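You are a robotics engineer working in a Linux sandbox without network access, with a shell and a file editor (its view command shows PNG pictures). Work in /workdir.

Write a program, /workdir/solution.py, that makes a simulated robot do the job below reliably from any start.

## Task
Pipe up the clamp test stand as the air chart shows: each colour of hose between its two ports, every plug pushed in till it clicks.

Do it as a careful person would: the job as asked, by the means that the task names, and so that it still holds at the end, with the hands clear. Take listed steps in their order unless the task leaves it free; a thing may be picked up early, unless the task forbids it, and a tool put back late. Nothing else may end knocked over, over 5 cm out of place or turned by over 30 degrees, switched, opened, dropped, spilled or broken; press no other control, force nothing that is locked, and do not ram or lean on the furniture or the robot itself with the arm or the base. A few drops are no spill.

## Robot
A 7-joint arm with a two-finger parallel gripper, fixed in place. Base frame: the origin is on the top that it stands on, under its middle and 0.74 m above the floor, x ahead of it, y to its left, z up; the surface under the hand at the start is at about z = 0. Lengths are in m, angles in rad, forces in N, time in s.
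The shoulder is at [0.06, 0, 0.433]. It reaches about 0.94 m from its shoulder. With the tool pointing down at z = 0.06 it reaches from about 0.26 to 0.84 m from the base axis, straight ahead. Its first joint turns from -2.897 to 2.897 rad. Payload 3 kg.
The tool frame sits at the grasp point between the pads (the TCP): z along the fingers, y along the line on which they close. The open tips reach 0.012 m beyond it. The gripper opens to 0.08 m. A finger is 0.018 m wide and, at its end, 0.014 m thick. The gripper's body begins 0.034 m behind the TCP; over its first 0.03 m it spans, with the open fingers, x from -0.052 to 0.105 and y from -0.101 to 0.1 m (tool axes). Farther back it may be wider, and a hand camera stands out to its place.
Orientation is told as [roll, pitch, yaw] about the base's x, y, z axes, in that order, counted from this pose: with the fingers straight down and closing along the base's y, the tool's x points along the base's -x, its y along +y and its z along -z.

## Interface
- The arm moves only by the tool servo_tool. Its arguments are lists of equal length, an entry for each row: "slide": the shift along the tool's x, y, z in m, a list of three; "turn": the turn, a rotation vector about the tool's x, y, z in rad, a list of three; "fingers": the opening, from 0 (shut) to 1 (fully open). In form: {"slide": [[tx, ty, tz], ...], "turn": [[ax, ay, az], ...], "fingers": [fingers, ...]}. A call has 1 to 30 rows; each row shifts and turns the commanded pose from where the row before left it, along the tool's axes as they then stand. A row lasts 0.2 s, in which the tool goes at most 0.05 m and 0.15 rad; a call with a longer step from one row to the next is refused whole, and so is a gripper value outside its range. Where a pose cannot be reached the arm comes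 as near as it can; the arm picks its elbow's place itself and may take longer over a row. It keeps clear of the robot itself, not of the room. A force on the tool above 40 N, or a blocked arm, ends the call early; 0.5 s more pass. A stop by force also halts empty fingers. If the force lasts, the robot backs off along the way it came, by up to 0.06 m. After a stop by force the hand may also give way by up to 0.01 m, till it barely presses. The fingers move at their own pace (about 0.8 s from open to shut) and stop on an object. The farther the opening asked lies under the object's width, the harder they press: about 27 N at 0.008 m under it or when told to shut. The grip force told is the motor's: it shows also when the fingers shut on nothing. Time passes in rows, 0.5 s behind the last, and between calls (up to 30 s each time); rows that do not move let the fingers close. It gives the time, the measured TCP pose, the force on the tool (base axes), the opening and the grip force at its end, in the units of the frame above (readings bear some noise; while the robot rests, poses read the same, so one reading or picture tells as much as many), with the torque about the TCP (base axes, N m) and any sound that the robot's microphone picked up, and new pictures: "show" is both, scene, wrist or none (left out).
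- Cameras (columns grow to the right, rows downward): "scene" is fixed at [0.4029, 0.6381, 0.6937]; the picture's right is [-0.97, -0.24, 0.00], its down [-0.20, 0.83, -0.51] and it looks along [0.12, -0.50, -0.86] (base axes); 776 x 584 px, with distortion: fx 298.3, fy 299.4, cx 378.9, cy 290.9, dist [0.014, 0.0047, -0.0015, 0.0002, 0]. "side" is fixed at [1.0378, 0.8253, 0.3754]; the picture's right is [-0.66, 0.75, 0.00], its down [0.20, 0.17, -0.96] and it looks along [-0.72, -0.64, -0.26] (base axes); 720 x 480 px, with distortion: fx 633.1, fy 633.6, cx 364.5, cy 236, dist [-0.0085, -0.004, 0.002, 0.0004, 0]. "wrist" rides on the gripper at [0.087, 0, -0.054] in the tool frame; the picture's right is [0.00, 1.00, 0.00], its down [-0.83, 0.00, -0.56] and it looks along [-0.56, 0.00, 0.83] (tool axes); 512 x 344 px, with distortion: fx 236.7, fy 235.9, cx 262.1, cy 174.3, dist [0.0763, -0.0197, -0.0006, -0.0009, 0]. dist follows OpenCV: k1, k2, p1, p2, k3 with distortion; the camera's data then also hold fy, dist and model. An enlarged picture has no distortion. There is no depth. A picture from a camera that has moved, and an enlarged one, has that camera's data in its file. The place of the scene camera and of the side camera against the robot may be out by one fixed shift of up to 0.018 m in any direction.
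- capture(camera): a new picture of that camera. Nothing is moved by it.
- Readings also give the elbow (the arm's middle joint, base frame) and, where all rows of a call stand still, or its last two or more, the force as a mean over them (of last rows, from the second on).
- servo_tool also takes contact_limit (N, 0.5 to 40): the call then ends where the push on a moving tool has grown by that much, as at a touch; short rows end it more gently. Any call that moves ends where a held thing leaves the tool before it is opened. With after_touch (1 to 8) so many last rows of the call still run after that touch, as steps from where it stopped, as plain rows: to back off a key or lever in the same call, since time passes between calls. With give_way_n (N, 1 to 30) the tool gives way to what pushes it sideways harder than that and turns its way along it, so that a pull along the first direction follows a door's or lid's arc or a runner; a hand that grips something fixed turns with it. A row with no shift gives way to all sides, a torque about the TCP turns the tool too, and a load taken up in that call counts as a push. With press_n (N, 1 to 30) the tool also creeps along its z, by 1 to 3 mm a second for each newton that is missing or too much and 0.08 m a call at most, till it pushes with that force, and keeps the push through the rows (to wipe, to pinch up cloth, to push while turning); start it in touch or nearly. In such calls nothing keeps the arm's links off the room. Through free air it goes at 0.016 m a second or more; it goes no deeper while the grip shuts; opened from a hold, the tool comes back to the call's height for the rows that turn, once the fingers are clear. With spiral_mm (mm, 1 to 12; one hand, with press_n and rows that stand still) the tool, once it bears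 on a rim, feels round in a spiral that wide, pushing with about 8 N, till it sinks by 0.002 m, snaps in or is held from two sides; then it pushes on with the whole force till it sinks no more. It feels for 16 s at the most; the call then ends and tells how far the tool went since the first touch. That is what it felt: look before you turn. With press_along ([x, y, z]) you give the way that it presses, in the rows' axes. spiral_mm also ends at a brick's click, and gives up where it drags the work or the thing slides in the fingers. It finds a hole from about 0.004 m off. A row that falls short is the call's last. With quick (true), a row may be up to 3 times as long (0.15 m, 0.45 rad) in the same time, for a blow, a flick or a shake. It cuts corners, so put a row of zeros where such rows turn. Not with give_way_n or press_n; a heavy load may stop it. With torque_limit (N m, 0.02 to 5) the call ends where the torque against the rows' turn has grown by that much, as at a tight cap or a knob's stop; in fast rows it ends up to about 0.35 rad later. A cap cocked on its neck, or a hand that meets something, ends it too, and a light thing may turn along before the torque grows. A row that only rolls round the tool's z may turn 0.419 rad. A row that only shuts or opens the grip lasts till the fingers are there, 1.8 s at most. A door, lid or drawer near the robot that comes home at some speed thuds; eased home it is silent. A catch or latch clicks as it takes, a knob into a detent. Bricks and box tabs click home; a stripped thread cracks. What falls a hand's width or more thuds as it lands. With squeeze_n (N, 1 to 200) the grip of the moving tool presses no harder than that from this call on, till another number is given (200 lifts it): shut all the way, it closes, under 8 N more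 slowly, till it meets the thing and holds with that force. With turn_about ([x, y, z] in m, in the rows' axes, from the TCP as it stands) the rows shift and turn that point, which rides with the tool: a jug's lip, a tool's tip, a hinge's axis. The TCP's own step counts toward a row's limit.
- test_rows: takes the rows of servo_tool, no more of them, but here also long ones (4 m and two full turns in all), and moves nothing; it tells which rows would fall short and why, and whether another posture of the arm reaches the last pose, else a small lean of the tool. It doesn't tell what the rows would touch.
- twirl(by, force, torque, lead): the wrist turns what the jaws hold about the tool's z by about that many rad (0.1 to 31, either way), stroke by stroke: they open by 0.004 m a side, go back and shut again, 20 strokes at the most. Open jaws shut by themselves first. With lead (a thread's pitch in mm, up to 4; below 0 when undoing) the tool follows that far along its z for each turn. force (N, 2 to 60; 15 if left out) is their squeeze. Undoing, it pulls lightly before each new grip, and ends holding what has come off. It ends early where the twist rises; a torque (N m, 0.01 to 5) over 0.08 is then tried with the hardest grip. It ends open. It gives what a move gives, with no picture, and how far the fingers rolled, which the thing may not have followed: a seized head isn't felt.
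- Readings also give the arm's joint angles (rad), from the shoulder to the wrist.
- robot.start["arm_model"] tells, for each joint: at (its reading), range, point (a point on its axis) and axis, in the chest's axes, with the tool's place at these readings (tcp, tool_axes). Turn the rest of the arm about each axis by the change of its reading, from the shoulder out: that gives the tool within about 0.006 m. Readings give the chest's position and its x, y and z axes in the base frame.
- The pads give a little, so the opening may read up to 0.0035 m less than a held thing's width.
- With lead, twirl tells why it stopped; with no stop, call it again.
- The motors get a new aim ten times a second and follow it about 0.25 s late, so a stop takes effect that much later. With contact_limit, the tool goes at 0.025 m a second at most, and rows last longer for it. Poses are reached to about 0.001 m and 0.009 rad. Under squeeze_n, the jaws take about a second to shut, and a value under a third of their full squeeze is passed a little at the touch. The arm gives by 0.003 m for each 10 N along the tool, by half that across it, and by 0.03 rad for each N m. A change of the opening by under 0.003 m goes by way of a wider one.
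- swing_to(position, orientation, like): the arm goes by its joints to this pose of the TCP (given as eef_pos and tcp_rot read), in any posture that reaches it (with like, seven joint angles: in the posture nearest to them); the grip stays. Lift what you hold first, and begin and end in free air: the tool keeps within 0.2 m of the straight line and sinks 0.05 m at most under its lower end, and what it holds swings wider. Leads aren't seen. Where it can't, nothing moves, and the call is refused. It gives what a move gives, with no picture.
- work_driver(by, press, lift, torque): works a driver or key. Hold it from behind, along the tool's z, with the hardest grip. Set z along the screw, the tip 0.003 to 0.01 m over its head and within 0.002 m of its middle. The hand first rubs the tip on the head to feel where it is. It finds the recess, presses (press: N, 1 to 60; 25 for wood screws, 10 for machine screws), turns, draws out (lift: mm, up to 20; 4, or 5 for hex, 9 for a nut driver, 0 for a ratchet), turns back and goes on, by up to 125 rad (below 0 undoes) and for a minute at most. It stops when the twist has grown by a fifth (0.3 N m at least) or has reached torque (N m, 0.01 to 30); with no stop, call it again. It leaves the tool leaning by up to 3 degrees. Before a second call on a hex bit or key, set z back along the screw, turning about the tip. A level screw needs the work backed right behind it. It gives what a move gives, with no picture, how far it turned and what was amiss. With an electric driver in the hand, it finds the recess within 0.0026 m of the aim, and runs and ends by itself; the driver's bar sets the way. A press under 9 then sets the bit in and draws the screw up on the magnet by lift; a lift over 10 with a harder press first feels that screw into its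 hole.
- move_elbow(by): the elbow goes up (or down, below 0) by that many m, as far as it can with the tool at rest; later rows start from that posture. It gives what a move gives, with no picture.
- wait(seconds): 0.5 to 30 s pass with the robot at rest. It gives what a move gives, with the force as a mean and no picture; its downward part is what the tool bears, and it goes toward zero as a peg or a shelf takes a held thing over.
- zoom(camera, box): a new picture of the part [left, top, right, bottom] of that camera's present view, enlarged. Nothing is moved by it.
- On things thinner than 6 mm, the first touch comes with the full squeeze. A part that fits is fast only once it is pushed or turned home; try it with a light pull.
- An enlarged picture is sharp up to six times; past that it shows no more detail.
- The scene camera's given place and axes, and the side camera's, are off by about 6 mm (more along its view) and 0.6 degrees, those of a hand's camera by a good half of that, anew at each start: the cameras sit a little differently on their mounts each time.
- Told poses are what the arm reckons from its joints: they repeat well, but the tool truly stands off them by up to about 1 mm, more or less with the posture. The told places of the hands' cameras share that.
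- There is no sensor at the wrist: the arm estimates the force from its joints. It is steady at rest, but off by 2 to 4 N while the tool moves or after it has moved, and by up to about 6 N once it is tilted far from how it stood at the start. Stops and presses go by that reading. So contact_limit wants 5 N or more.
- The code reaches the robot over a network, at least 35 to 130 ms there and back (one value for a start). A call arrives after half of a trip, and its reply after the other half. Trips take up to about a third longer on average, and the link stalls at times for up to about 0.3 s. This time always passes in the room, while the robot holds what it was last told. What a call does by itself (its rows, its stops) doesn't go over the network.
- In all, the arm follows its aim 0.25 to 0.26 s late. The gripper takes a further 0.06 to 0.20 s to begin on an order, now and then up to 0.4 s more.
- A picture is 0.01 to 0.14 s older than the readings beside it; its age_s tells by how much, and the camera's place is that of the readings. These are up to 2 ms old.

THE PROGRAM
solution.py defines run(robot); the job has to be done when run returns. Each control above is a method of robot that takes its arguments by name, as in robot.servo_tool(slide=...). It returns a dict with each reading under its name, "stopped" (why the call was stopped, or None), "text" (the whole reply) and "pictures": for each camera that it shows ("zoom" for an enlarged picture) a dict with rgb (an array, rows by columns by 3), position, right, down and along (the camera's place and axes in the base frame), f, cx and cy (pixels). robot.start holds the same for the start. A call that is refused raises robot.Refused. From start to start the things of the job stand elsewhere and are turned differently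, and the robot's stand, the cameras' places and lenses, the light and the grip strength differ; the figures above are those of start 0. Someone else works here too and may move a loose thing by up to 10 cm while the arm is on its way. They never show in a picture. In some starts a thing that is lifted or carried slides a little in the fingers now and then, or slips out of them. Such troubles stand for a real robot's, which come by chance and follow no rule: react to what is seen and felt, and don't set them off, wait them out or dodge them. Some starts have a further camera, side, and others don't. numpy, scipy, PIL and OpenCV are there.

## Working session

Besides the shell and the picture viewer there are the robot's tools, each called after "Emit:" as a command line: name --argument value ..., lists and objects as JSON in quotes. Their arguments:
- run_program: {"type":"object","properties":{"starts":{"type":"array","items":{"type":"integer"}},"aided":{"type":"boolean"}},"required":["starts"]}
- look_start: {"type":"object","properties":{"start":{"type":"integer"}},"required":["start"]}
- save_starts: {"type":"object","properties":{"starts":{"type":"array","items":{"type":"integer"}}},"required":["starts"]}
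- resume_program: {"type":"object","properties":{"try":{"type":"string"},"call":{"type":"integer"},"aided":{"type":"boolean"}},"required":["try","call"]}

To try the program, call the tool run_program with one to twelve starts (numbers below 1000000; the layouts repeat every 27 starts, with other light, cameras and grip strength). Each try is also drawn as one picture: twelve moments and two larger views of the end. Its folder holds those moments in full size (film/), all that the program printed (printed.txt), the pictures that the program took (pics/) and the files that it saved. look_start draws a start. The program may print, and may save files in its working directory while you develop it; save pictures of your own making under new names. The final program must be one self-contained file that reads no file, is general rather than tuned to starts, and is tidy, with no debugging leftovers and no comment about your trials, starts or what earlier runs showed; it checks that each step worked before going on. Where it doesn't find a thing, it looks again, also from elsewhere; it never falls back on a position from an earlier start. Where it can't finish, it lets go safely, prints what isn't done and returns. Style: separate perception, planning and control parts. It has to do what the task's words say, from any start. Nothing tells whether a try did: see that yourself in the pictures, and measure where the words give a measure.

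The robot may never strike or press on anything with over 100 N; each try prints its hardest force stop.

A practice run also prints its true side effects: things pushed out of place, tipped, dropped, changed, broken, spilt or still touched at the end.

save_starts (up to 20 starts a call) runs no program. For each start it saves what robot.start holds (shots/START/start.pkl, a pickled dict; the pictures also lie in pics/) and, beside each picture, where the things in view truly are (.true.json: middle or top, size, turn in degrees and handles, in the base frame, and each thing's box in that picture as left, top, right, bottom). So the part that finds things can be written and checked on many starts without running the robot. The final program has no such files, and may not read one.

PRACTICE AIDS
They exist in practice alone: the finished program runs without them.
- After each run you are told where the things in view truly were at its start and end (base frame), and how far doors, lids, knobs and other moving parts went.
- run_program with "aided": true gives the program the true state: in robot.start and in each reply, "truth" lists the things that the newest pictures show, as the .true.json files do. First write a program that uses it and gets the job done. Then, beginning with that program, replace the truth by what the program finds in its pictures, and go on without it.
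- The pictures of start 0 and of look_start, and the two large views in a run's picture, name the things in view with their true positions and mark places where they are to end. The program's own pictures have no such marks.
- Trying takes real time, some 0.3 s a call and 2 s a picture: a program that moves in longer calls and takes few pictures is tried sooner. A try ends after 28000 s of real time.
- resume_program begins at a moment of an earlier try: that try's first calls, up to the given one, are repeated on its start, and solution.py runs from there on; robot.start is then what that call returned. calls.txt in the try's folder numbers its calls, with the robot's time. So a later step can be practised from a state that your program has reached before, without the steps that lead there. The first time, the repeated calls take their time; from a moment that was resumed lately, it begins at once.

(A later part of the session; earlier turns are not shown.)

```bash
cd /workdir && cat src/12_fit.py src/14_scene.py
```

```text
# ---- exact poses of plugs and ports, from their edges -----------------------

def facing(part, eye):
    """Unit vectors across a part's axis, toward the eye and sideways, and the eye's distance."""
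    toward = eye - part.centre
    toward = toward - (toward @ part.axis) * part.axis
    distance = np.linalg.norm(toward)
    return toward / distance, np.cross(part.axis, toward / distance), distance


def pieces(line):
    return np.stack([line[:-1], line[1:]], 1)


def flanks(part, eye, start, end, count):
    """Both sides of a turned surface between two (along, radius) stations."""
    toward, side, distance = facing(part, eye)
    along, radius = np.linspace(start, end, count + 1).T
    middle = part.point(along) + np.outer(radius ** 2 / distance, toward)
    half = np.outer(radius * np.sqrt(np.maximum(1 - (radius / distance) ** 2, 0.01)), side)
    return [pieces(middle + half), pieces(middle - half)]


def arc(part, eye, along, radius, angles):
    toward, side, _ = facing(part, eye)
    spokes = heading_vector(np.asarray(angles, float))[:, :2] @ np.array([toward, side])
    return pieces(part.point(along) + radius * spokes)


def plug_edges(plug, eye):
    """The edges that a plug shows to the eye, as short straight pieces."""
    edges = (flanks(plug, eye, (0.0125, 0.0035), (0.0200, 0.0035), 3)
             + flanks(plug, eye, (0.0201, 0.0035), (0.0225, 0.0024), 1)
             + flanks(plug, eye, (-0.0198, 0.00675), (-0.0105, 0.00675), 3)
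             + flanks(plug, eye, (-0.0222, 0.0046), (-0.0200, 0.00675), 1))
    from_nose = (eye - plug.point(PLUG_HALF)) @ plug.axis > 0
    edges.append(arc(plug, eye, PLUG_HALF, 0.0024, np.array([-55, 0, 55]) + 180 * from_nose))
    edges.append(arc(plug, eye, -0.0200, 0.00675, np.linspace(-60, 60, 5)))
    across = np.array([plug.flat, np.cross(plug.axis, plug.flat)])
    normals = heading_vector(np.arange(6) * 60.0)[:, :2] @ across
    corners = heading_vector(np.arange(7) * 60.0 - 30)[:, :2] @ across * HEX_RADIUS
    shown = normals @ unit(eye - plug.centre) > 0.2
    for k in range(6):
        if shown[k] or shown[k - 1]:
            edges.append(pieces(plug.point(np.linspace(*HEX_SPAN, 4)) + corners[k]))
        if shown[k]:
            edges += [pieces(plug.point(end) + np.linspace(corners[k], corners[k + 1], 3))
                      for end in HEX_SPAN]
    return np.concatenate(edges)


def port_edges(port, eye):
    """The edges of a port's ring, seen from the side and a little above."""
    return np.concatenate(
        flanks(port, eye, (-0.0100, PORT_RADIUS), (-0.0015, PORT_RADIUS), 4)
        + [arc(port, eye, 0.0, 0.0040, np.linspace(0, 360, 13)),
           arc(port, eye, 0.0, 0.0078, np.linspace(120, 240, 6)),
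           arc(port, eye, -0.0012, PORT_RADIUS, np.linspace(-60, 60, 6))])


class EdgeFitter:
    """Lays the edges of a known shape on those of a close picture."""

    ALONG = np.linspace(0.1, 0.9, 7)[:, None]

    def __init__(self, picture, edges_of):
        self.picture, self.edges_of = picture, edges_of
        self.tone = np.log(picture.rgb + 25)

    def _pixels(self, edges):
        """Sample points on each piece, and the piece's normal, in the picture."""
        ends = self.picture.project(edges)
        run = ends[:, 1] - ends[:, 0]
        return ends[:, None, 0] + self.ALONG * run[:, None], unit(run[:, ::-1] * (1, -1) + 1e-9)

    def search(self, guesses, reach, keep=3):
        """Shift each guess across the view by up to `reach`; the best ones first."""
        picture = self.picture
        scale = picture.scale(guesses[0].centre)
        cell = 0.00025
        shrink = 1 / (cell * scale)
        small = cv2.resize(self.tone, None, fx=shrink, fy=shrink, interpolation=cv2.INTER_AREA)
        small = cv2.GaussianBlur(small, (0, 0), 0.8)
        gy, gx = np.gradient(small, axis=(0, 1))
        xx, xy, yy = (gx * gx).mean(-1), (gx * gy).mean(-1), (gy * gy).mean(-1)
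        span = int(reach / cell)
        margin = 2 * span + 1
        double_angle = np.stack([xx - yy, 2 * xy]) / (xx + yy + 0.02 ** 2)
        double_angle = np.pad(double_angle, ((0, 0), (margin, margin), (margin, margin)))
        limit = np.array(double_angle.shape[:0:-1]) - margin
        found = []
        for guess in guesses:
            points, normals = self._pixels(self.edges_of(guess, picture.eye))
            cells = np.rint((points[:, ::3] + 0.5) * shrink - 0.5).astype(int) + margin - span
            score = np.zeros((margin, margin), np.float32)
            for piece, (nx, ny) in zip(np.clip(cells, 0, limit), normals):
                window = sum(double_angle[:, y:y + margin, x:x + margin] for x, y in piece)
                score += (nx * nx - ny * ny) * window[0] + 2 * nx * ny * window[1]
            dy, dx = np.unravel_index(score.argmax(), score.shape)
            shift = picture.camera.axes[:, :2] @ (dx - span, dy - span) * cell
            found.append((score.max() / np.sqrt(len(normals)), replace(guess, centre=guess.centre + shift)))
        found.sort(key=lambda item: -item[0])
        return [part for _, part in found[:keep]]

    def _measure(self, edges, reach, scale):
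        """For each piece: offset (m) to the strongest edge nearby, its strength, the normal."""
        points, normals = self._pixels(edges)
        step = 0.00005
        count = int(reach / step) + 6
        offsets = np.arange(-count, count + 1) * step
        probes = points[:, :, None] + normals[:, None, None] * offsets[:, None] * scale
        profiles = lookup(self.tone, probes.reshape(-1, len(offsets), 2))
        profiles = profiles.reshape(len(edges), -1, len(offsets), 3).mean(1)
        slope = ndimage.gaussian_filter1d(profiles, 1.6, axis=1, order=1)
        slope = np.sqrt((slope ** 2).mean(-1))
        is_peak = (slope >= np.roll(slope, 1, 1)) & (slope >= np.roll(slope, -1, 1))
        favour = np.sqrt(slope) * is_peak * np.exp(-0.7 * (offsets / reach) ** 2)
        best = favour[:, 6:-6].argmax(1) + 6
        left, top, right = (slope[np.arange(len(edges)), best + k] for k in (-1, 0, 1))
        fine = np.clip(0.5 * (left - right) / np.minimum(left - 2 * top + right, -1e-9), -1, 1)
        strength = top ** 2 / (top ** 2 + 0.006 ** 2) * self.picture.shows(edges).all(1)
        return offsets[best] + fine * step, strength, normals

    def refine(self, part, firmness):
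        """Returns the fitted part and the share of its edges that were found.

        `firmness` weighs how little it may shift (three numbers) and turn (three more).
        """
        picture = self.picture
        firmness = np.asarray(firmness, float)
        total = np.zeros(6)
        for reach in (0.0009, 0.0007, 0.0005, 0.0004, 0.0003, 0.0003):
            scale = picture.scale(part.centre)
            edges = self.edges_of(part, picture.eye)
            offsets, strength, normals = self._measure(edges, reach, scale)
            middles = edges.mean(1)
            arms = middles - part.centre
            motions = [np.broadcast_to(e, arms.shape) for e in np.eye(3)]
            motions += [np.cross(e, arms) for e in np.eye(3)]
            here = picture.project(middles)
            jacobian = np.column_stack([
                ((picture.project(middles + 1e-5 * motion) - here) * normals).sum(1)
                for motion in motions]) / (1e-5 * scale)
            step = np.zeros(6)
            for tolerance in (reach, reach / 2, reach / 4, reach / 4):
                weight = strength / (1 + ((offsets - jacobian @ step) / tolerance) ** 2) / 0.0001 ** 2
                normal = jacobian.T @ (jacobian * weight[:, None]) + np.diag(firmness ** 2)
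                step = np.linalg.solve(normal, jacobian.T @ (weight * offsets) - firmness ** 2 * total)
            total += step
            part = part.moved(step)
        agreement = strength / (1 + ((offsets - jacobian @ step) / 0.00012) ** 4)
        return part, agreement.mean()

    def fit(self, guesses, reach, firmness):
        fits = [self.refine(part, firmness) for part in self.search(guesses, reach)]
        return max(fits, key=lambda item: item[1])


def variants(plug, yaws=(0,), pitches=(0,), rolls=(0,)):
    """The plug turned about its middle by every combination of these angles."""
    side = np.cross(plug.axis, plug.flat)
    turned = []
    for yaw, pitch, roll in itertools.product(yaws, pitches, rolls):
        turn = (rotation(plug.flat * np.radians(yaw)) @ rotation(side * np.radians(pitch))
                @ rotation(plug.axis * np.radians(roll)))
        turned.append(Part(plug.centre, turn @ plug.axis, turn @ plug.flat))
    return turned


# ---- colours ----------------------------------------------------------------

TINTS = {"red": (0.86, -0.06), "blue": (-0.38, 0.51), "green": (-0.62, -0.48), "yellow": (0.16, -0.93)}
PLATE_TINT = np.array([-0.04, 0.06])


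def tint_of(rgb):
    """Red and blue against green, as logarithms: a colour without its brightness."""
    tone = np.log(rgb + 8)
    return tone[..., ::2] - tone[..., 1:2]


def colour_cast(pictures, stand):
    """The tint that light and camera give to grey, judged from the stand's plate."""
    spots = stand.to_base(plane_grid(np.r_[-0.30:-0.14:20j, 0.13:0.17:6j], np.r_[0.0:0.04:8j], PLATE[5]))
    tints = [tint_of(picture.colours_at(spots))[picture.shows(spots)] for picture in pictures]
    return np.median(np.concatenate(tints), axis=0) - PLATE_TINT


def colour_masks(rgb, cast):
    """Where a picture shows each colour of hose, and where bare metal."""
    rgb = cv2.GaussianBlur(rgb, (0, 0), 0.7)
    tint = tint_of(rgb) - cast
    strength = np.linalg.norm(tint, axis=2)
    masks = {}
    for colour, typical in TINTS.items():
        along = tint @ unit(np.array(typical))
        masks[colour] = (along > 0.48 * np.linalg.norm(typical)) & (along > 0.93 * strength)
    light = np.log(rgb.max(2) + 8)
    shade = cv2.morphologyEx(light, cv2.MORPH_BLACKHAT, np.ones((27, 27), np.uint8))
    grey = (strength < 0.2) & (tint @ (-0.4, 0.9) > -0.06)
    masks["black"] = (strength < 0.2) & (shade > np.where(grey, 0.4, 0.6)) & (light < np.percentile(light, 75) - 0.55)
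    masks["black"] &= ~ndimage.binary_dilation(np.any([masks[colour] for colour in TINTS], 0), iterations=2)
    masks["metal"] = grey & ~masks["black"]
    return masks


def inset(mask):
    """How many pixels each point of a mask lies from its rim."""
    return cv2.distanceTransform(mask.astype(np.uint8), cv2.DIST_L2, cv2.DIST_MASK_PRECISE)


class View(Picture):
    """Tiles taken from one place, joined and sorted by colour."""

    def __init__(self, tiles, cast):
        self.f, self.camera, self.eye = tiles[0].f, tiles[0].camera, tiles[0].eye
        spans = np.array([(np.array([(0, 0), tile.rgb.shape[1::-1]]) - tile.middle) / tile.f for tile in tiles])
        self.middle = -self.f * spans.min((0, 1))
        size = tuple(np.int32(self.middle + self.f * spans.max((0, 1))))
        self.rgb = np.zeros(size[::-1] + (3,), np.float32)
        self.masks = {name: np.zeros(size[::-1], np.float32) for name in COLOURS + ("metal",)}
        for tile in tiles:
            ratio = self.f / tile.f
            placing = np.column_stack([ratio * np.eye(2), self.middle - ratio * tile.middle])
            layers = [(np.float32(mask), self.masks[name]) for name, mask in colour_masks(tile.rgb, cast).items()]
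            for layer, whole in layers + [(tile.rgb, self.rgb)]:
                cv2.warpAffine(layer, placing, size, whole, borderMode=cv2.BORDER_TRANSPARENT)
        self.masks = {name: np.uint8(mask > 0.5) for name, mask in self.masks.items()}
        self.insets = {colour: inset(self.masks[colour]) for colour in COLOURS}

    def sample(self, image, points):
        """Values of an image of this view at any array of points."""
        x, y = np.moveaxis(np.rint(np.clip(self.project(points), 0, np.array(image.shape[::-1]) - 1)), -1, 0)
        return image[y.astype(int), x.astype(int)]

    def blobs(self, colour, least):
        """Middles and radii, in pixels, of the thick patches of a colour."""
        depth = cv2.GaussianBlur(self.insets[colour], (0, 0), 1.5)
        y, x = np.nonzero((depth == cv2.dilate(depth, disc(7))) & (self.insets[colour] > least))
        return np.column_stack([x, y]).astype(float), self.insets[colour][y, x]

    def at_heights(self, pixels, heights):
        """For each pixel, the points of its ray at these heights."""
        rays = self.rays(pixels)[..., None, :]
        return self.eye + rays * ((heights - self.eye[2]) / rays[..., 2])[..., None]


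# ---- the chart --------------------------------------------------------------

def chart_dots(view):
    """The round dots in a view, largest first: (colour, pixel)."""
    circle = heading_vector(np.arange(0.0, 360.0, 10.0))[None, :, :2]
    dots = [(radius, colour, pixel) for colour in COLOURS for pixel, radius in zip(*view.blobs(colour, 4.5))
            if lookup(view.masks[colour], pixel + 1.7 * radius * circle).mean() < 0.17]
    return [dot[1:] for dot in sorted(dots, key=lambda dot: -dot[0])[:24]]


def read_chart(view):
    """The two ports of each colour, or None.

    The chart holds a plan of the stand with a dot of the hose's colour on each port.
    """
    dots = chart_dots(view)
    if len(dots) < len(PORTS):
        return None
    pixels = np.array([pixel for _, pixel in dots])
    plan = PORT_TOPS[:, :2] * (-1, 1)
    seen, model = pixels @ (1, 1j), plan @ (1, 1j)
    best = (np.inf, None)
    for first, last in itertools.permutations(seen, 2):
        scale = (last - first) / (model[4] - model[0])
        if scale.real > abs(scale.imag):
            gaps = np.abs(first + scale * (model - model[0])[:, None] - seen) / abs(scale)
            match = linear_sum_assignment(gaps)
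            best = min(best, (gaps[match].sum(), match[1]), key=lambda item: item[0])
    if best[1] is None:
        return None
    mapping, _ = cv2.findHomography(plan, pixels[best[1]])
    if mapping is None or np.abs(cv2.perspectiveTransform(plan[None], mapping) - pixels[best[1]]).max() > 6:
        return None
    piping = {colour: [port for port, k in zip(PORTS, best[1]) if dots[k][0] == colour] for colour in COLOURS}
    return piping if all(len(ports) == 2 for ports in piping.values()) else None


# ---- hoses and plugs --------------------------------------------------------

@dataclass
class Hose:
    points: np.ndarray      # on its middle line, in no order
    plugs: list             # the loose ones
    ports: set              # where its other plugs stand
    under: set              # colours of the hoses that lie across it


def middle_line(view, colour):
    depth = view.insets[colour]
    return (depth > 0.9) & (depth >= cv2.dilate(depth, np.ones((3, 3))) - 0.45)


def strands_of(points):
    """The points that hang together in pieces of some length."""
    if len(points) == 0:
        return points
    tree = cKDTree(points)
    count, labels = connected_components(tree.sparse_distance_matrix(tree, 0.009), directed=False)
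    lengths = np.array([np.linalg.norm(np.ptp(points[labels == k], axis=0)) for k in range(count)])
    return points[((lengths > 0.025) & (np.bincount(labels) >= 8))[labels]]


def collar_of(views, colour, view, pixel):
    """The point on a pixel's ray where the views agree on a collar, or None."""
    ray = view.at_heights(pixel, np.arange(PLUG_REST, 0.13, 0.002))
    radii = np.array([other.sample(other.insets[colour], ray) * other.camera.to_local(ray)[:, 2] / other.f
                      for other in views])
    best = (np.minimum(radii, 0.0065).sum(0) + 0.0006 * (ray[:, 2] < 0.008)).argmax()
    needed = 2 if ray[best, 2] < 0.012 else 3
    return ray[best] if np.sum((radii[:, best] > 0.004) & (radii[:, best] < 0.0105)) >= needed else None


def plug_at(views, colour, collar):
    """How well metal ahead of a collar and hose behind it bear out a plug, and that plug."""
    heading, tilt = (grid.ravel() for grid in np.meshgrid(np.r_[0:360:3.0], np.radians(np.r_[-80:41:10])))
    axes = heading_vector(heading) * np.cos(tilt)[:, None] + np.outer(np.sin(tilt), UP)
    sides = heading_vector(heading + 90)

    def share(name, stations):
        along, across = np.transpose(stations)[..., None, None] / 1000
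        return np.array([view.sample(view.masks[name], collar + along * axes + across * sides).mean(0)
                         for view in views])

    metal = share("metal", [(a, b) for a in (10, 14, 18, 22) for b in (-5.5, -3, 0, 3, 5.5)]
                  + [(a, b) for a in (27, 30, 33, 35) for b in (-2, 0, 2)])
    hose = share(colour, [(a, 0) for a in range(-18, -7, 2)])
    beside = share(colour, [(a, b) for a in (-14, -18) for b in (-6, 6)])
    score = np.sort(np.sqrt(metal * hose) - 0.5 * beside, axis=0)[-2:].mean(0) + 0.1 * metal.mean(0)
    score -= 0.1 + 0.3 * np.minimum(np.abs(tilt), 0.5) + (collar[2] + 0.0375 * axes[:, 2] < 0)
    best = score.argmax()
    axis = axes[best]
    return score[best], Part(collar - COLLAR_AT * axis, axis, np.cross(axis, sides[best]))


def lying_across(views, colour, trace):
    """Colours that fill the gaps in this hose, as seen from above."""
    votes = dict.fromkeys(COLOURS, 0.0)
    for view in views:
        count, labels = cv2.connectedComponents(view.masks[colour])
        sizes = np.bincount(view.sample(labels, trace), minlength=count)
        parts = [np.argwhere(labels == k) for k in range(1, count) if sizes[k] >= 3]
        for first, second in itertools.combinations(parts, 2):
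            gaps, nearest = cKDTree(first).query(second, distance_upper_bound=45)
            k = gaps.argmin()
            if np.isfinite(gaps[k]):
                bridge = tuple(np.rint(np.linspace(first[nearest[k]], second[k], 12)).astype(int).T)
                for other in COLOURS:
                    votes[other] += view.masks[other][bridge].mean()
    return {other for other in COLOURS if other != colour and votes[other] > 0.9}


class HoseFinder:
    """Finds the hoses in three views from above."""

    def __init__(self, stand):
        self.stand = stand
        self.collars = stand.to_base(PORT_TOPS + UP * (SHOULDER - COLLAR_AT))
        self.dark_marks = None

    def find(self, views):
        if self.dark_marks is None:
            self.dark_marks = [(view, cv2.dilate(view.masks["black"], disc(4))) for view in views]
        traces = {colour: self._trace(views, colour) for colour in COLOURS}
        return {colour: Hose(traces[colour], self._plugs(views, colour), self._ports(views, colour),
                             lying_across(views, colour, traces[colour]))
                for colour in COLOURS}

    def _credible(self, points, colour):
        """Whether points are over the bench and no part of the stand, the chart or the robot."""
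        local = self.stand.to_local(points)
        x, y, z = np.moveaxis(local, -1, 0)
        marked = np.all([view.sample(marks, points) for view, marks in self.dark_marks], 0)
        return ((np.abs(x) < 0.56) & (y < BENCH_FRONT + 0.01) & (y > CHART_FRONT - 0.03 - 0.3 * z)
                & (box_distance(local, FITTINGS) > 0.001) & (post_distance(local, PORT_TOPS) > 0.001)
                & (box_distance(points, ROBOT_MOUNT) > 0.004)
                & ~(marked & (colour == "black") & (y < PLATE[3] + 0.008 + 0.2 * z)))

    def _trace(self, views, colour):
        """Points where the middle lines of one colour meet from all views."""
        lines = [middle_line(view, colour) for view in views]
        offsets = [np.minimum(inset(~line), 99) for line in lines]
        heights = np.arange(HOSE_RADIUS, 0.22, 0.002)
        found = []
        for view, line in zip(views, lines):
            pixels = np.argwhere(line)[:, ::-1]
            pixels = pixels[np.unique(pixels // 4, axis=0, return_index=True)[1]]
            rays = view.at_heights(pixels, heights)
            miss = np.sqrt(sum(other.sample(offset, rays) ** 2 for other, offset in zip(views, offsets)))
            best = np.arange(len(rays)), (miss + 8 * heights + 0.7 * (heights > 0.005)).argmin(1)
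            found.append(rays[best][miss[best] < 2.1])
        points = np.concatenate(found)
        points = points[np.unique(points // 0.003, axis=0, return_index=True)[1]]
        return strands_of(points[self._credible(points, colour)])

    def _plugs(self, views, colour):
        """The plugs of one colour that are not in a port, the surest first."""
        found = []
        for view in views:
            for pixel in view.blobs(colour, 0.004 * view.f / view.eye[2])[0]:
                collar = collar_of(views, colour, view, pixel)
                if collar is not None and self._credible(collar, colour):
                    found.append(plug_at(views, colour, collar))
        plugs, taken = [], list(self.collars)
        for score, plug in sorted(found, key=lambda item: -item[0]):
            if score > 0.55 and np.linalg.norm(taken - plug.point(COLLAR_AT), axis=1).min() > 0.016:
                taken.append(plug.point(COLLAR_AT))
                plugs.append(plug)
        return plugs[:2]

    def _ports(self, views, colour):
        """The ports over which a collar of this colour stands."""
        votes = sum(view.sample(view.insets[colour], self.collars) > 3 for view in views)
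        return {port for port, count in zip(PORTS, votes) if count >= 2}
```

```bash
cd /workdir && cat src/20_reach.py src/22_plan.py
```

```text
# =============================================================================
# Planning
# =============================================================================

TOOL_DOWN = np.diag([-1.0, 1.0, -1.0])


def tool_axes(heading, lean):
    turn = Rotation.from_euler("yz", np.stack([lean, heading - 180], -1), degrees=True)
    return turn.as_matrix() @ TOOL_DOWN


@dataclass
class Pose:
    """A pose of the hand with level jaws.

    The camera is on the side of `heading`, which is not wrapped and so also
    tells how far the wrist is wound.  With `lean` above 0 the fingers point
    toward the heading.
    """
    tip: np.ndarray
    heading: float
    lean: float

    @property
    def frame(self):
        return Frame(self.tip, tool_axes(self.heading, self.lean))

    def shifted(self, by):
        return replace(self, tip=self.tip + by)

    def at_height(self, z):
        return self.shifted(UP * (z - self.tip[2]))

    def toward(self, other, share):
        return Pose(self.tip + share * (other.tip - self.tip),
                    self.heading + share * (other.heading - self.heading),
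                    self.lean + share * (other.lean - self.lean))


def pose_with_eye(eye, heading, lean):
    pose = Pose(np.asarray(eye, float), heading, lean)
    return pose.shifted(-pose.frame.axes @ HAND_CAMERA)


def nearest_turn(angle, near):
    return near + (angle - near + 180) % 360 - 180


class Kinematics:
    """The arm's joint chain, worked out for many poses at once."""

    def __init__(self, start):
        model, chest = start["arm_model"], np.array(start["chest position"])
        self.rest = np.array(model["at"])
        self.low, self.high = np.array(model["range"]).T
        self.points = np.array(model["point"]) + chest
        self.axes = unit(np.array(model["axis"]))
        self.tool = Frame(np.array(model["tcp"]) + chest, np.array(model["tool_axes"]).T)

    def forward(self, angles):
        """Tool places, tool axes, joint places and joint axes for rows of joint angles."""
        turn, shift = np.tile(np.eye(3), (len(angles), 1, 1)), np.zeros((len(angles), 3))
        points, axes = [], []
        for point, axis, change in zip(self.points, self.axes, (angles - self.rest).T):
            points.append(turn @ point + shift)
            axes.append(turn @ axis)
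            turn = turn @ rotation(np.outer(change, axis))
            shift = points[-1] - turn @ point
        return (turn @ self.tool.origin + shift, turn @ self.tool.axes,
                np.stack(points, 1), np.stack(axes, 1))

    def settle(self, angles, poses, rounds):
        """Bring rows of joint angles to the poses while easing them away from their limits.

        Also gives each row's least margin to a limit, below 0 if the pose is missed.
        """
        tips = np.array([pose.tip for pose in poses])
        wanted = tool_axes(*np.array([(pose.heading, pose.lean) for pose in poses], float).T)
        for left in range(rounds, 0, -1):
            places, axes, pivots, hinges = self.forward(angles)
            error = np.hstack([tips - places, 0.15 * np.cross(axes, wanted, axis=1).sum(2)])
            effect = np.concatenate([np.cross(hinges, places[:, None] - pivots), 0.3 * hinges], 2)
            ease = np.exp((self.low - angles) / 0.3) - np.exp((angles - self.high) / 0.3)
            ease[:, 2] -= 0.15 * angles[:, 2]
            ease *= 0.4 * (left > 5 or rounds < 5)
            rest = error - np.einsum("nji,nj->ni", effect, ease)
            push = np.linalg.solve(effect.swapaxes(1, 2) @ effect + 1e-4 * np.eye(6), rest[..., None])
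            step = (effect @ push)[..., 0] + ease
            step /= np.maximum(1, np.abs(step).max(1, keepdims=True) / 0.3)
            angles = np.clip(angles + step, self.low, self.high)
        margin = np.minimum(angles - self.low, self.high - angles).min(1)
        return angles, np.where(np.linalg.norm(error, axis=1) < 3e-4, margin, -1.0)

    def solve(self, poses):
        """The better posture for each pose, of turning the hand first or leaning it first."""
        upright = [replace(pose, heading=np.clip(pose.heading, *span), lean=0.0)
                   for span in ((0, 500), (180, 280)) for pose in poses]
        targets = poses + poses
        leaning = [replace(first, lean=pose.lean) for first, pose in zip(upright, targets)]
        tips = np.array([pose.tip for pose in targets])
        swing = heading_of(tips - self.points[0]) - heading_of(self.tool.origin - self.points[0])
        wind = np.array([pose.heading for pose in upright]) - 180 - heading_of(-self.tool.axes[:, 0])
        angles = np.tile(self.rest, (len(targets), 1))
        angles[:, [0, 6]] += np.radians([swing, swing - wind]).T
        for starts, ends in ((upright, leaning), (leaning, targets)):
            for share in np.linspace(0.125, 1, 8):
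                angles, _ = self.settle(angles, [a.toward(b, share) for a, b in zip(starts, ends)], 2)
        angles, margins = self.settle(angles, targets, 50)
        best = margins.reshape(2, -1).argmax(0) * len(poses) + np.arange(len(poses))
        return angles[best], margins[best]

    def route(self, start, angles, goal, stray):
        """Poses and postures to swing through; None if the goal is out of reach."""
        (last,), (margin,) = self.solve([goal])
        return self._split(start, angles, goal, last, stray, 3) if margin >= 0 else None

    def _split(self, start, first, goal, last, stray, depth):
        shares = np.linspace(0, 1, 5)[:, None]
        between = first + shares * (last - first)
        places = self.forward(between)[0]
        off_line = np.cross(places - start.tip, unit(goal.tip - start.tip + 1e-6))
        if depth and np.linalg.norm(off_line, axis=1).max() > stray:
            halfway = start.toward(goal, 0.5)
            (middle,), (margin,) = self.settle(between[2:3], [halfway], 12)
            if margin > 0.02:
                return (self._split(start, first, halfway, middle, stray, depth - 1)
                        + self._split(halfway, middle, goal, last, stray, depth - 1))
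        return [(goal, last)]


# ---- room for the hand ------------------------------------------------------

def block_surface(near, far, spacing):
    """Points on the faces of a block of the hand."""
    nx, ny, nz = (int(abs(size) / spacing) + 2 for size in (far[1] - far[0], far[3] - far[2], far[4] - near[4]))
    grid = np.array([plane_grid(np.linspace(x0, x1, nx), np.linspace(y0, y1, ny), z)
                     for x0, x1, y0, y1, z in np.linspace(near, far, nz)])
    outside = np.ones(grid.shape[:3], bool)
    outside[1:-1, 1:-1, 1:-1] = False
    return grid[outside]


@lru_cache
def finger_shape(opening):
    """All that the fingers sweep as they close from an opening on a plug."""
    finger = block_surface((-0.009, 0.009, 0.006, opening / 2 + 0.014, 0.012),
                           (-0.011, 0.011, 0.006, opening / 2 + 0.029, -0.034), 0.003)
    return cKDTree(np.concatenate([finger, finger * (1, -1, 1)]))


BODY_SHAPE = cKDTree(np.concatenate([block_surface(*block, 0.006) for block in HAND_BLOCKS]))


class Room:
    """What stands and lies in the way of the hand when it handles one hose."""

    def __init__(self, stand, hoses, colour):
        self.stand = stand
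        self.filled = set().union(*(hose.ports for hose in hoses.values()))
        self.strands = np.concatenate([hose.points for other, hose in hoses.items() if other != colour])
        plugs = [plug.point(np.array([-0.015, -0.005, 0.005, 0.014]))
                 for other, hose in hoses.items() if other != colour for plug in hose.plugs]
        self.plugs = np.reshape(plugs, (-1, 3))

    def _gap(self, points, spared):
        tops = [top + UP * 0.036 * (port in self.filled) for port, top in PORTS.items() if port != spared]
        local = self.stand.to_local(points)
        low = points[:, 2] < 0.125
        gaps = (points[:, 2], 0.9 * (local[:, 1] - CHART_FRONT + 0.45 * local[:, 2]),
                box_distance(local[low], (PLATE,) + FITTINGS), post_distance(local[low], tops),
                box_distance(points, ROBOT_MOUNT) - 0.002)
        return min(gap.min(initial=0.03) for gap in gaps)

    def gaps(self, pose, opening, spared=None):
        """How far the fingers, and the rest of the hand, stay from all fixed things."""
        frame = pose.frame
        return np.array([self._gap(frame.to_base(shape.data), spared)
                         for shape in (finger_shape(opening), BODY_SHAPE)])

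    def crowding(self, pose, opening):
        """0 with all other hoses and plugs well clear, 1 or more where the hand would touch one."""
        def overlap(shape, points, radius):
            gap = shape.query(pose.frame.to_local(points), distance_upper_bound=0.02)[0].min(initial=1.0)
            return np.clip((radius + 0.004 - gap) / 0.004, 0, 1.3)

        fingers = finger_shape(opening)
        return (overlap(fingers, self.strands, HOSE_RADIUS) ** 2 + 0.2 * overlap(BODY_SHAPE, self.strands, 0.004)
                + overlap(fingers, self.plugs, HEX_RADIUS) ** 2 + overlap(BODY_SHAPE, self.plugs, 0.006) ** 2)

    def elbow_room(self, place):
        """Distance from a place to the nearest other hose or plug."""
        return np.linalg.norm(np.concatenate([self.strands, self.plugs]) - place, axis=1).min(initial=1.0)

    def raised_clear(self, pose):
        while np.any(self.gaps(pose, PICK_OPENING) < (0.004, 0.008)) and pose.tip[2] < 0.4:
            pose = pose.shifted(UP * 0.005)
        return pose


# ---- choices ----------------------------------------------------------------

PICK_OPENING = 0.026
RELEASE_OPENING = 0.022
GRIP_BEHIND = 0.008         # the hand holds a plug this far behind its middle
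WHOLE_LENGTH = HOSE_LENGTH + 2 * PLUG_HALF      # from one plug's tail to the other's nose
TETHER = 0.30               # a free plug is dragged along once it is this far from the other's port
CARRY_HEIGHT = 0.24
PINCH_COST = 3.0


@dataclass
class Grasp:
    """A way to take hold: of a plug, or else of the hose, to lay it out afresh."""
    cost: float
    colour: str
    pose: Pose
    plug: Part = None
    tail: float = 0.03          # length from the fingers to the nose of the plug that is moved
    backward: bool = False      # the camera is on the side away from that plug


def shortfall(value, wanted):
    return np.clip(1 - value / wanted, 0, None) ** 2


def grasp_pose(plug, heading, lean, rise):
    tilt = np.degrees(np.arcsin(plug.axis[2]))
    above = np.cross(plug.axis, heading_vector(heading + 90.0))
    pose = Pose(plug.point(-GRIP_BEHIND) + rise * above, heading, lean + tilt)
    return pose.at_height(max(pose.tip[2], tip_drop(pose.lean) + 0.001))


def tip_drop(lean):
    """How far the fingers' lowest corner is under the grasp point."""
    return 0.012 * np.cos(np.radians(lean)) + 0.009 * abs(np.sin(np.radians(lean)))


def windings(heading):
    """The values of a heading that the wrist may be wound to."""
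    return [value for value in heading % 360 + np.array([0.0, 360.0]) if value < 470]


def lengths_along(points, start):
    """Length of hose from the point nearest to `start` to each of its points."""
    gaps = np.linalg.norm(points[:, None] - points, axis=2)
    links = np.maximum(gaps * (gaps < 0.012), minimum_spanning_tree(gaps).toarray())
    offsets = np.linalg.norm(points - start, axis=1)
    return dijkstra(links, directed=False, indices=offsets.argmin()) + offsets.min()


class Planner:
    """Chooses grasps, places and poses for the hoses as they were last seen."""

    def __init__(self, kinematics, stand, hoses):
        self.kinematics, self.stand, self.hoses = kinematics, stand, hoses
        self.rooms = {colour: Room(stand, hoses, colour) for colour in COLOURS}

    def port(self, name):
        return self.stand.to_base(PORTS[name])

    def _reachable(self, grasps):
        """The grasps that the arm can take, dearer near its limits."""
        if not grasps:
            return []
        margins = self.kinematics.solve([grasp.pose for grasp in grasps])[1]
        return [replace(grasp, cost=grasp.cost + 1.5 * shortfall(margin, 0.3))
                for grasp, margin in zip(grasps, margins) if margin > 0.06]

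    def plug_grasps(self, colour, plug):
        room, grasps = self.rooms[colour], []
        for heading, skew, lean, rise in itertools.product(
                windings(heading_of(plug.axis)), (0, -12, 12), (45, 41, 37), (0.009, 0.012)):
            pose = grasp_pose(plug, heading + skew, lean, rise)
            fingers, body = room.gaps(pose, PICK_OPENING)
            if fingers > 0.0003 and body > 0.003:
                cost = (3 * room.crowding(pose, PICK_OPENING) + 2 * shortfall(body, 0.009)
                        + 0.07 * abs(skew) + 0.15 * (45 - lean) + 250 * (rise - 0.009))
                grasps.append(Grasp(cost, colour, pose, plug))
        return self._reachable(grasps)

    def roots(self, colour):
        """Where the hose is fast, or else both of its ends."""
        hose = self.hoses[colour]
        if hose.ports:
            return [self.port(min(hose.ports)) + UP * (SHOULDER + PLUG_HALF)]
        end = hose.points[lengths_along(hose.points, hose.points[0]).argmax()]
        return [end, hose.points[lengths_along(hose.points, end).argmax()]]

    def pinches(self, colour):
        """Ways to take the hose itself, the nearer to a free end the better."""
        room, points, grasps = self.rooms[colour], self.hoses[colour].points, []
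        for root in self.roots(colour) if len(points) else []:
            lengths = lengths_along(points, root)
            for k in np.unique(lengths // 0.018, return_index=True)[1]:
                near = np.linalg.norm(points - points[k], axis=1) < 0.012
                way = unit((lengths[near] - lengths[near].mean()) @ points[near] + 1e-12)
                tail = max(WHOLE_LENGTH, min(lengths.max(), 0.44) + 0.035) - lengths[k]
                if near.sum() < 5 or abs(way[2]) > 0.75 or not 0.02 < tail < 0.34:
                    continue
                for turn, lean in itertools.product((-30, 0, 30, 150, 180, 210), (0, 25)):
                    pose = Pose(points[near].mean(0) + UP * (tip_drop(lean) - 0.001),
                                nearest_turn(heading_of(way) + turn, 275), lean)
                    if np.all(room.gaps(pose, PICK_OPENING) > (0.0003, 0.005)):
                        cost = (PINCH_COST + 8 * tail + 3 * room.crowding(pose, PICK_OPENING)
                                + 0.01 * lean + 0.5 * (turn % 180 > 0))
                        grasps.append(Grasp(cost, colour, pose, None, tail, turn > 90))
        return self._reachable(grasps)

    def next_grasp(self, piping, tried):
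        """The best grasp to go on with, shunning those `tried` in vain; None if there is none.

        A hose that is begun is finished first, and upper hoses go before lower ones.
        """
        counts = {colour: len(hose.ports) for colour, hose in self.hoses.items()}
        due = [c for c in COLOURS if counts[c] == 1] or [c for c in COLOURS if counts[c] == 0]
        empty = set(PORTS) - self.rooms[due[0]].filled

        def turn(colour):
            return (3 * sum(counts[other] == 0 for other in self.hoses[colour].under)
                    + 12 * any(CROWDS.get(port) in empty for port in piping[colour]))

        def cost(grasp):
            alike = [other for other in tried
                     if other.colour == grasp.colour and (other.plug is None) == (grasp.plug is None)]
            return grasp.cost + turn(grasp.colour) + sum(
                0.7 + 1.5 * (np.linalg.norm(other.pose.tip - grasp.pose.tip) < 0.015) for other in alike)

        grasps = [grasp for colour in due for plug in self.hoses[colour].plugs
                  for grasp in self.plug_grasps(colour, plug)]
        for colour in sorted(due, key=turn):
            if min(map(cost, grasps), default=np.inf) > PINCH_COST + turn(colour):
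                grasps += self.pinches(colour)
        return min(grasps, key=cost, default=None)

    def landing(self, colour, anchor):
        """A plug lying on the open bench, easy to take, its hose leading to the anchor."""
        room, grasps = self.rooms[colour], []
        for local in plane_grid(np.r_[-0.30:0.36:0.025], np.r_[0.11:0.215:0.0125], PLUG_REST).reshape(-1, 3):
            place = self.stand.to_base(local)
            distance = np.linalg.norm((place - anchor)[:2])
            plug = Part(place, heading_vector(heading_of(place - anchor)), UP)
            for heading in windings(heading_of(plug.axis)) if 0.17 < distance < TETHER - 0.015 else []:
                pose = grasp_pose(plug, heading, 45, 0.009)
                skewed = [replace(pose, heading=heading + skew).shifted(-0.015 * self.stand.axes[:, 1])
                          for skew in (-20, 20)]
                cost = (3 * shortfall(room.elbow_room(place), 0.045) + 4 * abs(local[1] - 0.16)
                        + 3 * abs(distance - 0.26)
                        + sum(2 * shortfall(room.gaps(other, PICK_OPENING)[1], 0.008) for other in skewed))
                grasps.append(Grasp(cost, colour, pose, plug))
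        return min(self._reachable(grasps), key=lambda grasp: grasp.cost, default=None)

    def stays_in_reach(self, colour, plug, port):
        """Whether a free plug can still be taken once the other one is in its port."""
        near = np.linalg.norm((plug.centre - self.port(port))[:2]) < TETHER + 0.02
        return near and any(grasp.cost < 1.0 for grasp in self.plug_grasps(colour, plug))

    def insertion(self, colour, held, port, from_heading):
        """The hand's pose with the held plug home in the port, or None."""
        room, options = self.rooms[colour], []
        poses = [seat_pose(held, self.port(port), heading) for heading in np.r_[40:200:4.0, 340:490:4.0]]
        for pose, margin in zip(poses, self.kinematics.solve(poses)[1]):
            if margin > 0.06:
                gap = min(room.gaps(other, RELEASE_OPENING, port).min()
                          for other in (pose.shifted(UP * -0.002), withdrawn(pose, 0.015), withdrawn(pose, 0.03)))
                cost = (5 * shortfall(gap, 0.012) + 2 * shortfall(margin, 0.3)
                        + 1.5 * room.crowding(pose, RELEASE_OPENING) + abs(pose.heading - from_heading) / 400
                        + abs(nearest_turn(pose.heading, 90) - 90) / 200)
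                options += [(cost, pose)] * int(gap > 0.002)
        return min(options, key=lambda option: option[0], default=(0, None))[1]

    def aloft(self, place, heading, height):
        """An easy pose with the fingers down, over the bench before the stand and near a place."""
        local = self.stand.to_local(place)
        tip = self.stand.to_base([local[0], np.clip(local[1], 0.07, 0.19), height])
        shoulder = self.kinematics.points[0]
        span = np.array([0.36 if height < 0.4 else 0.28, 0.68])
        tip[0] = np.clip(tip[0], *(shoulder[0] + np.sqrt(np.maximum(span ** 2 - tip[1] ** 2, 0.01))))
        side = heading_of(tip - shoulder)
        return Pose(tip, np.clip(heading, side + 85, side + 365), 0.0)


def seat_pose(held, port, heading):
    lean = -np.degrees(np.arctan2(held.axis[0], held.axis[2]))
    return Pose(port + UP * SHOULDER - tool_axes(heading, lean) @ held.centre, heading, lean)


def withdrawn(pose, by):
    return pose.shifted(-by * pose.frame.axes[:, 2])
```

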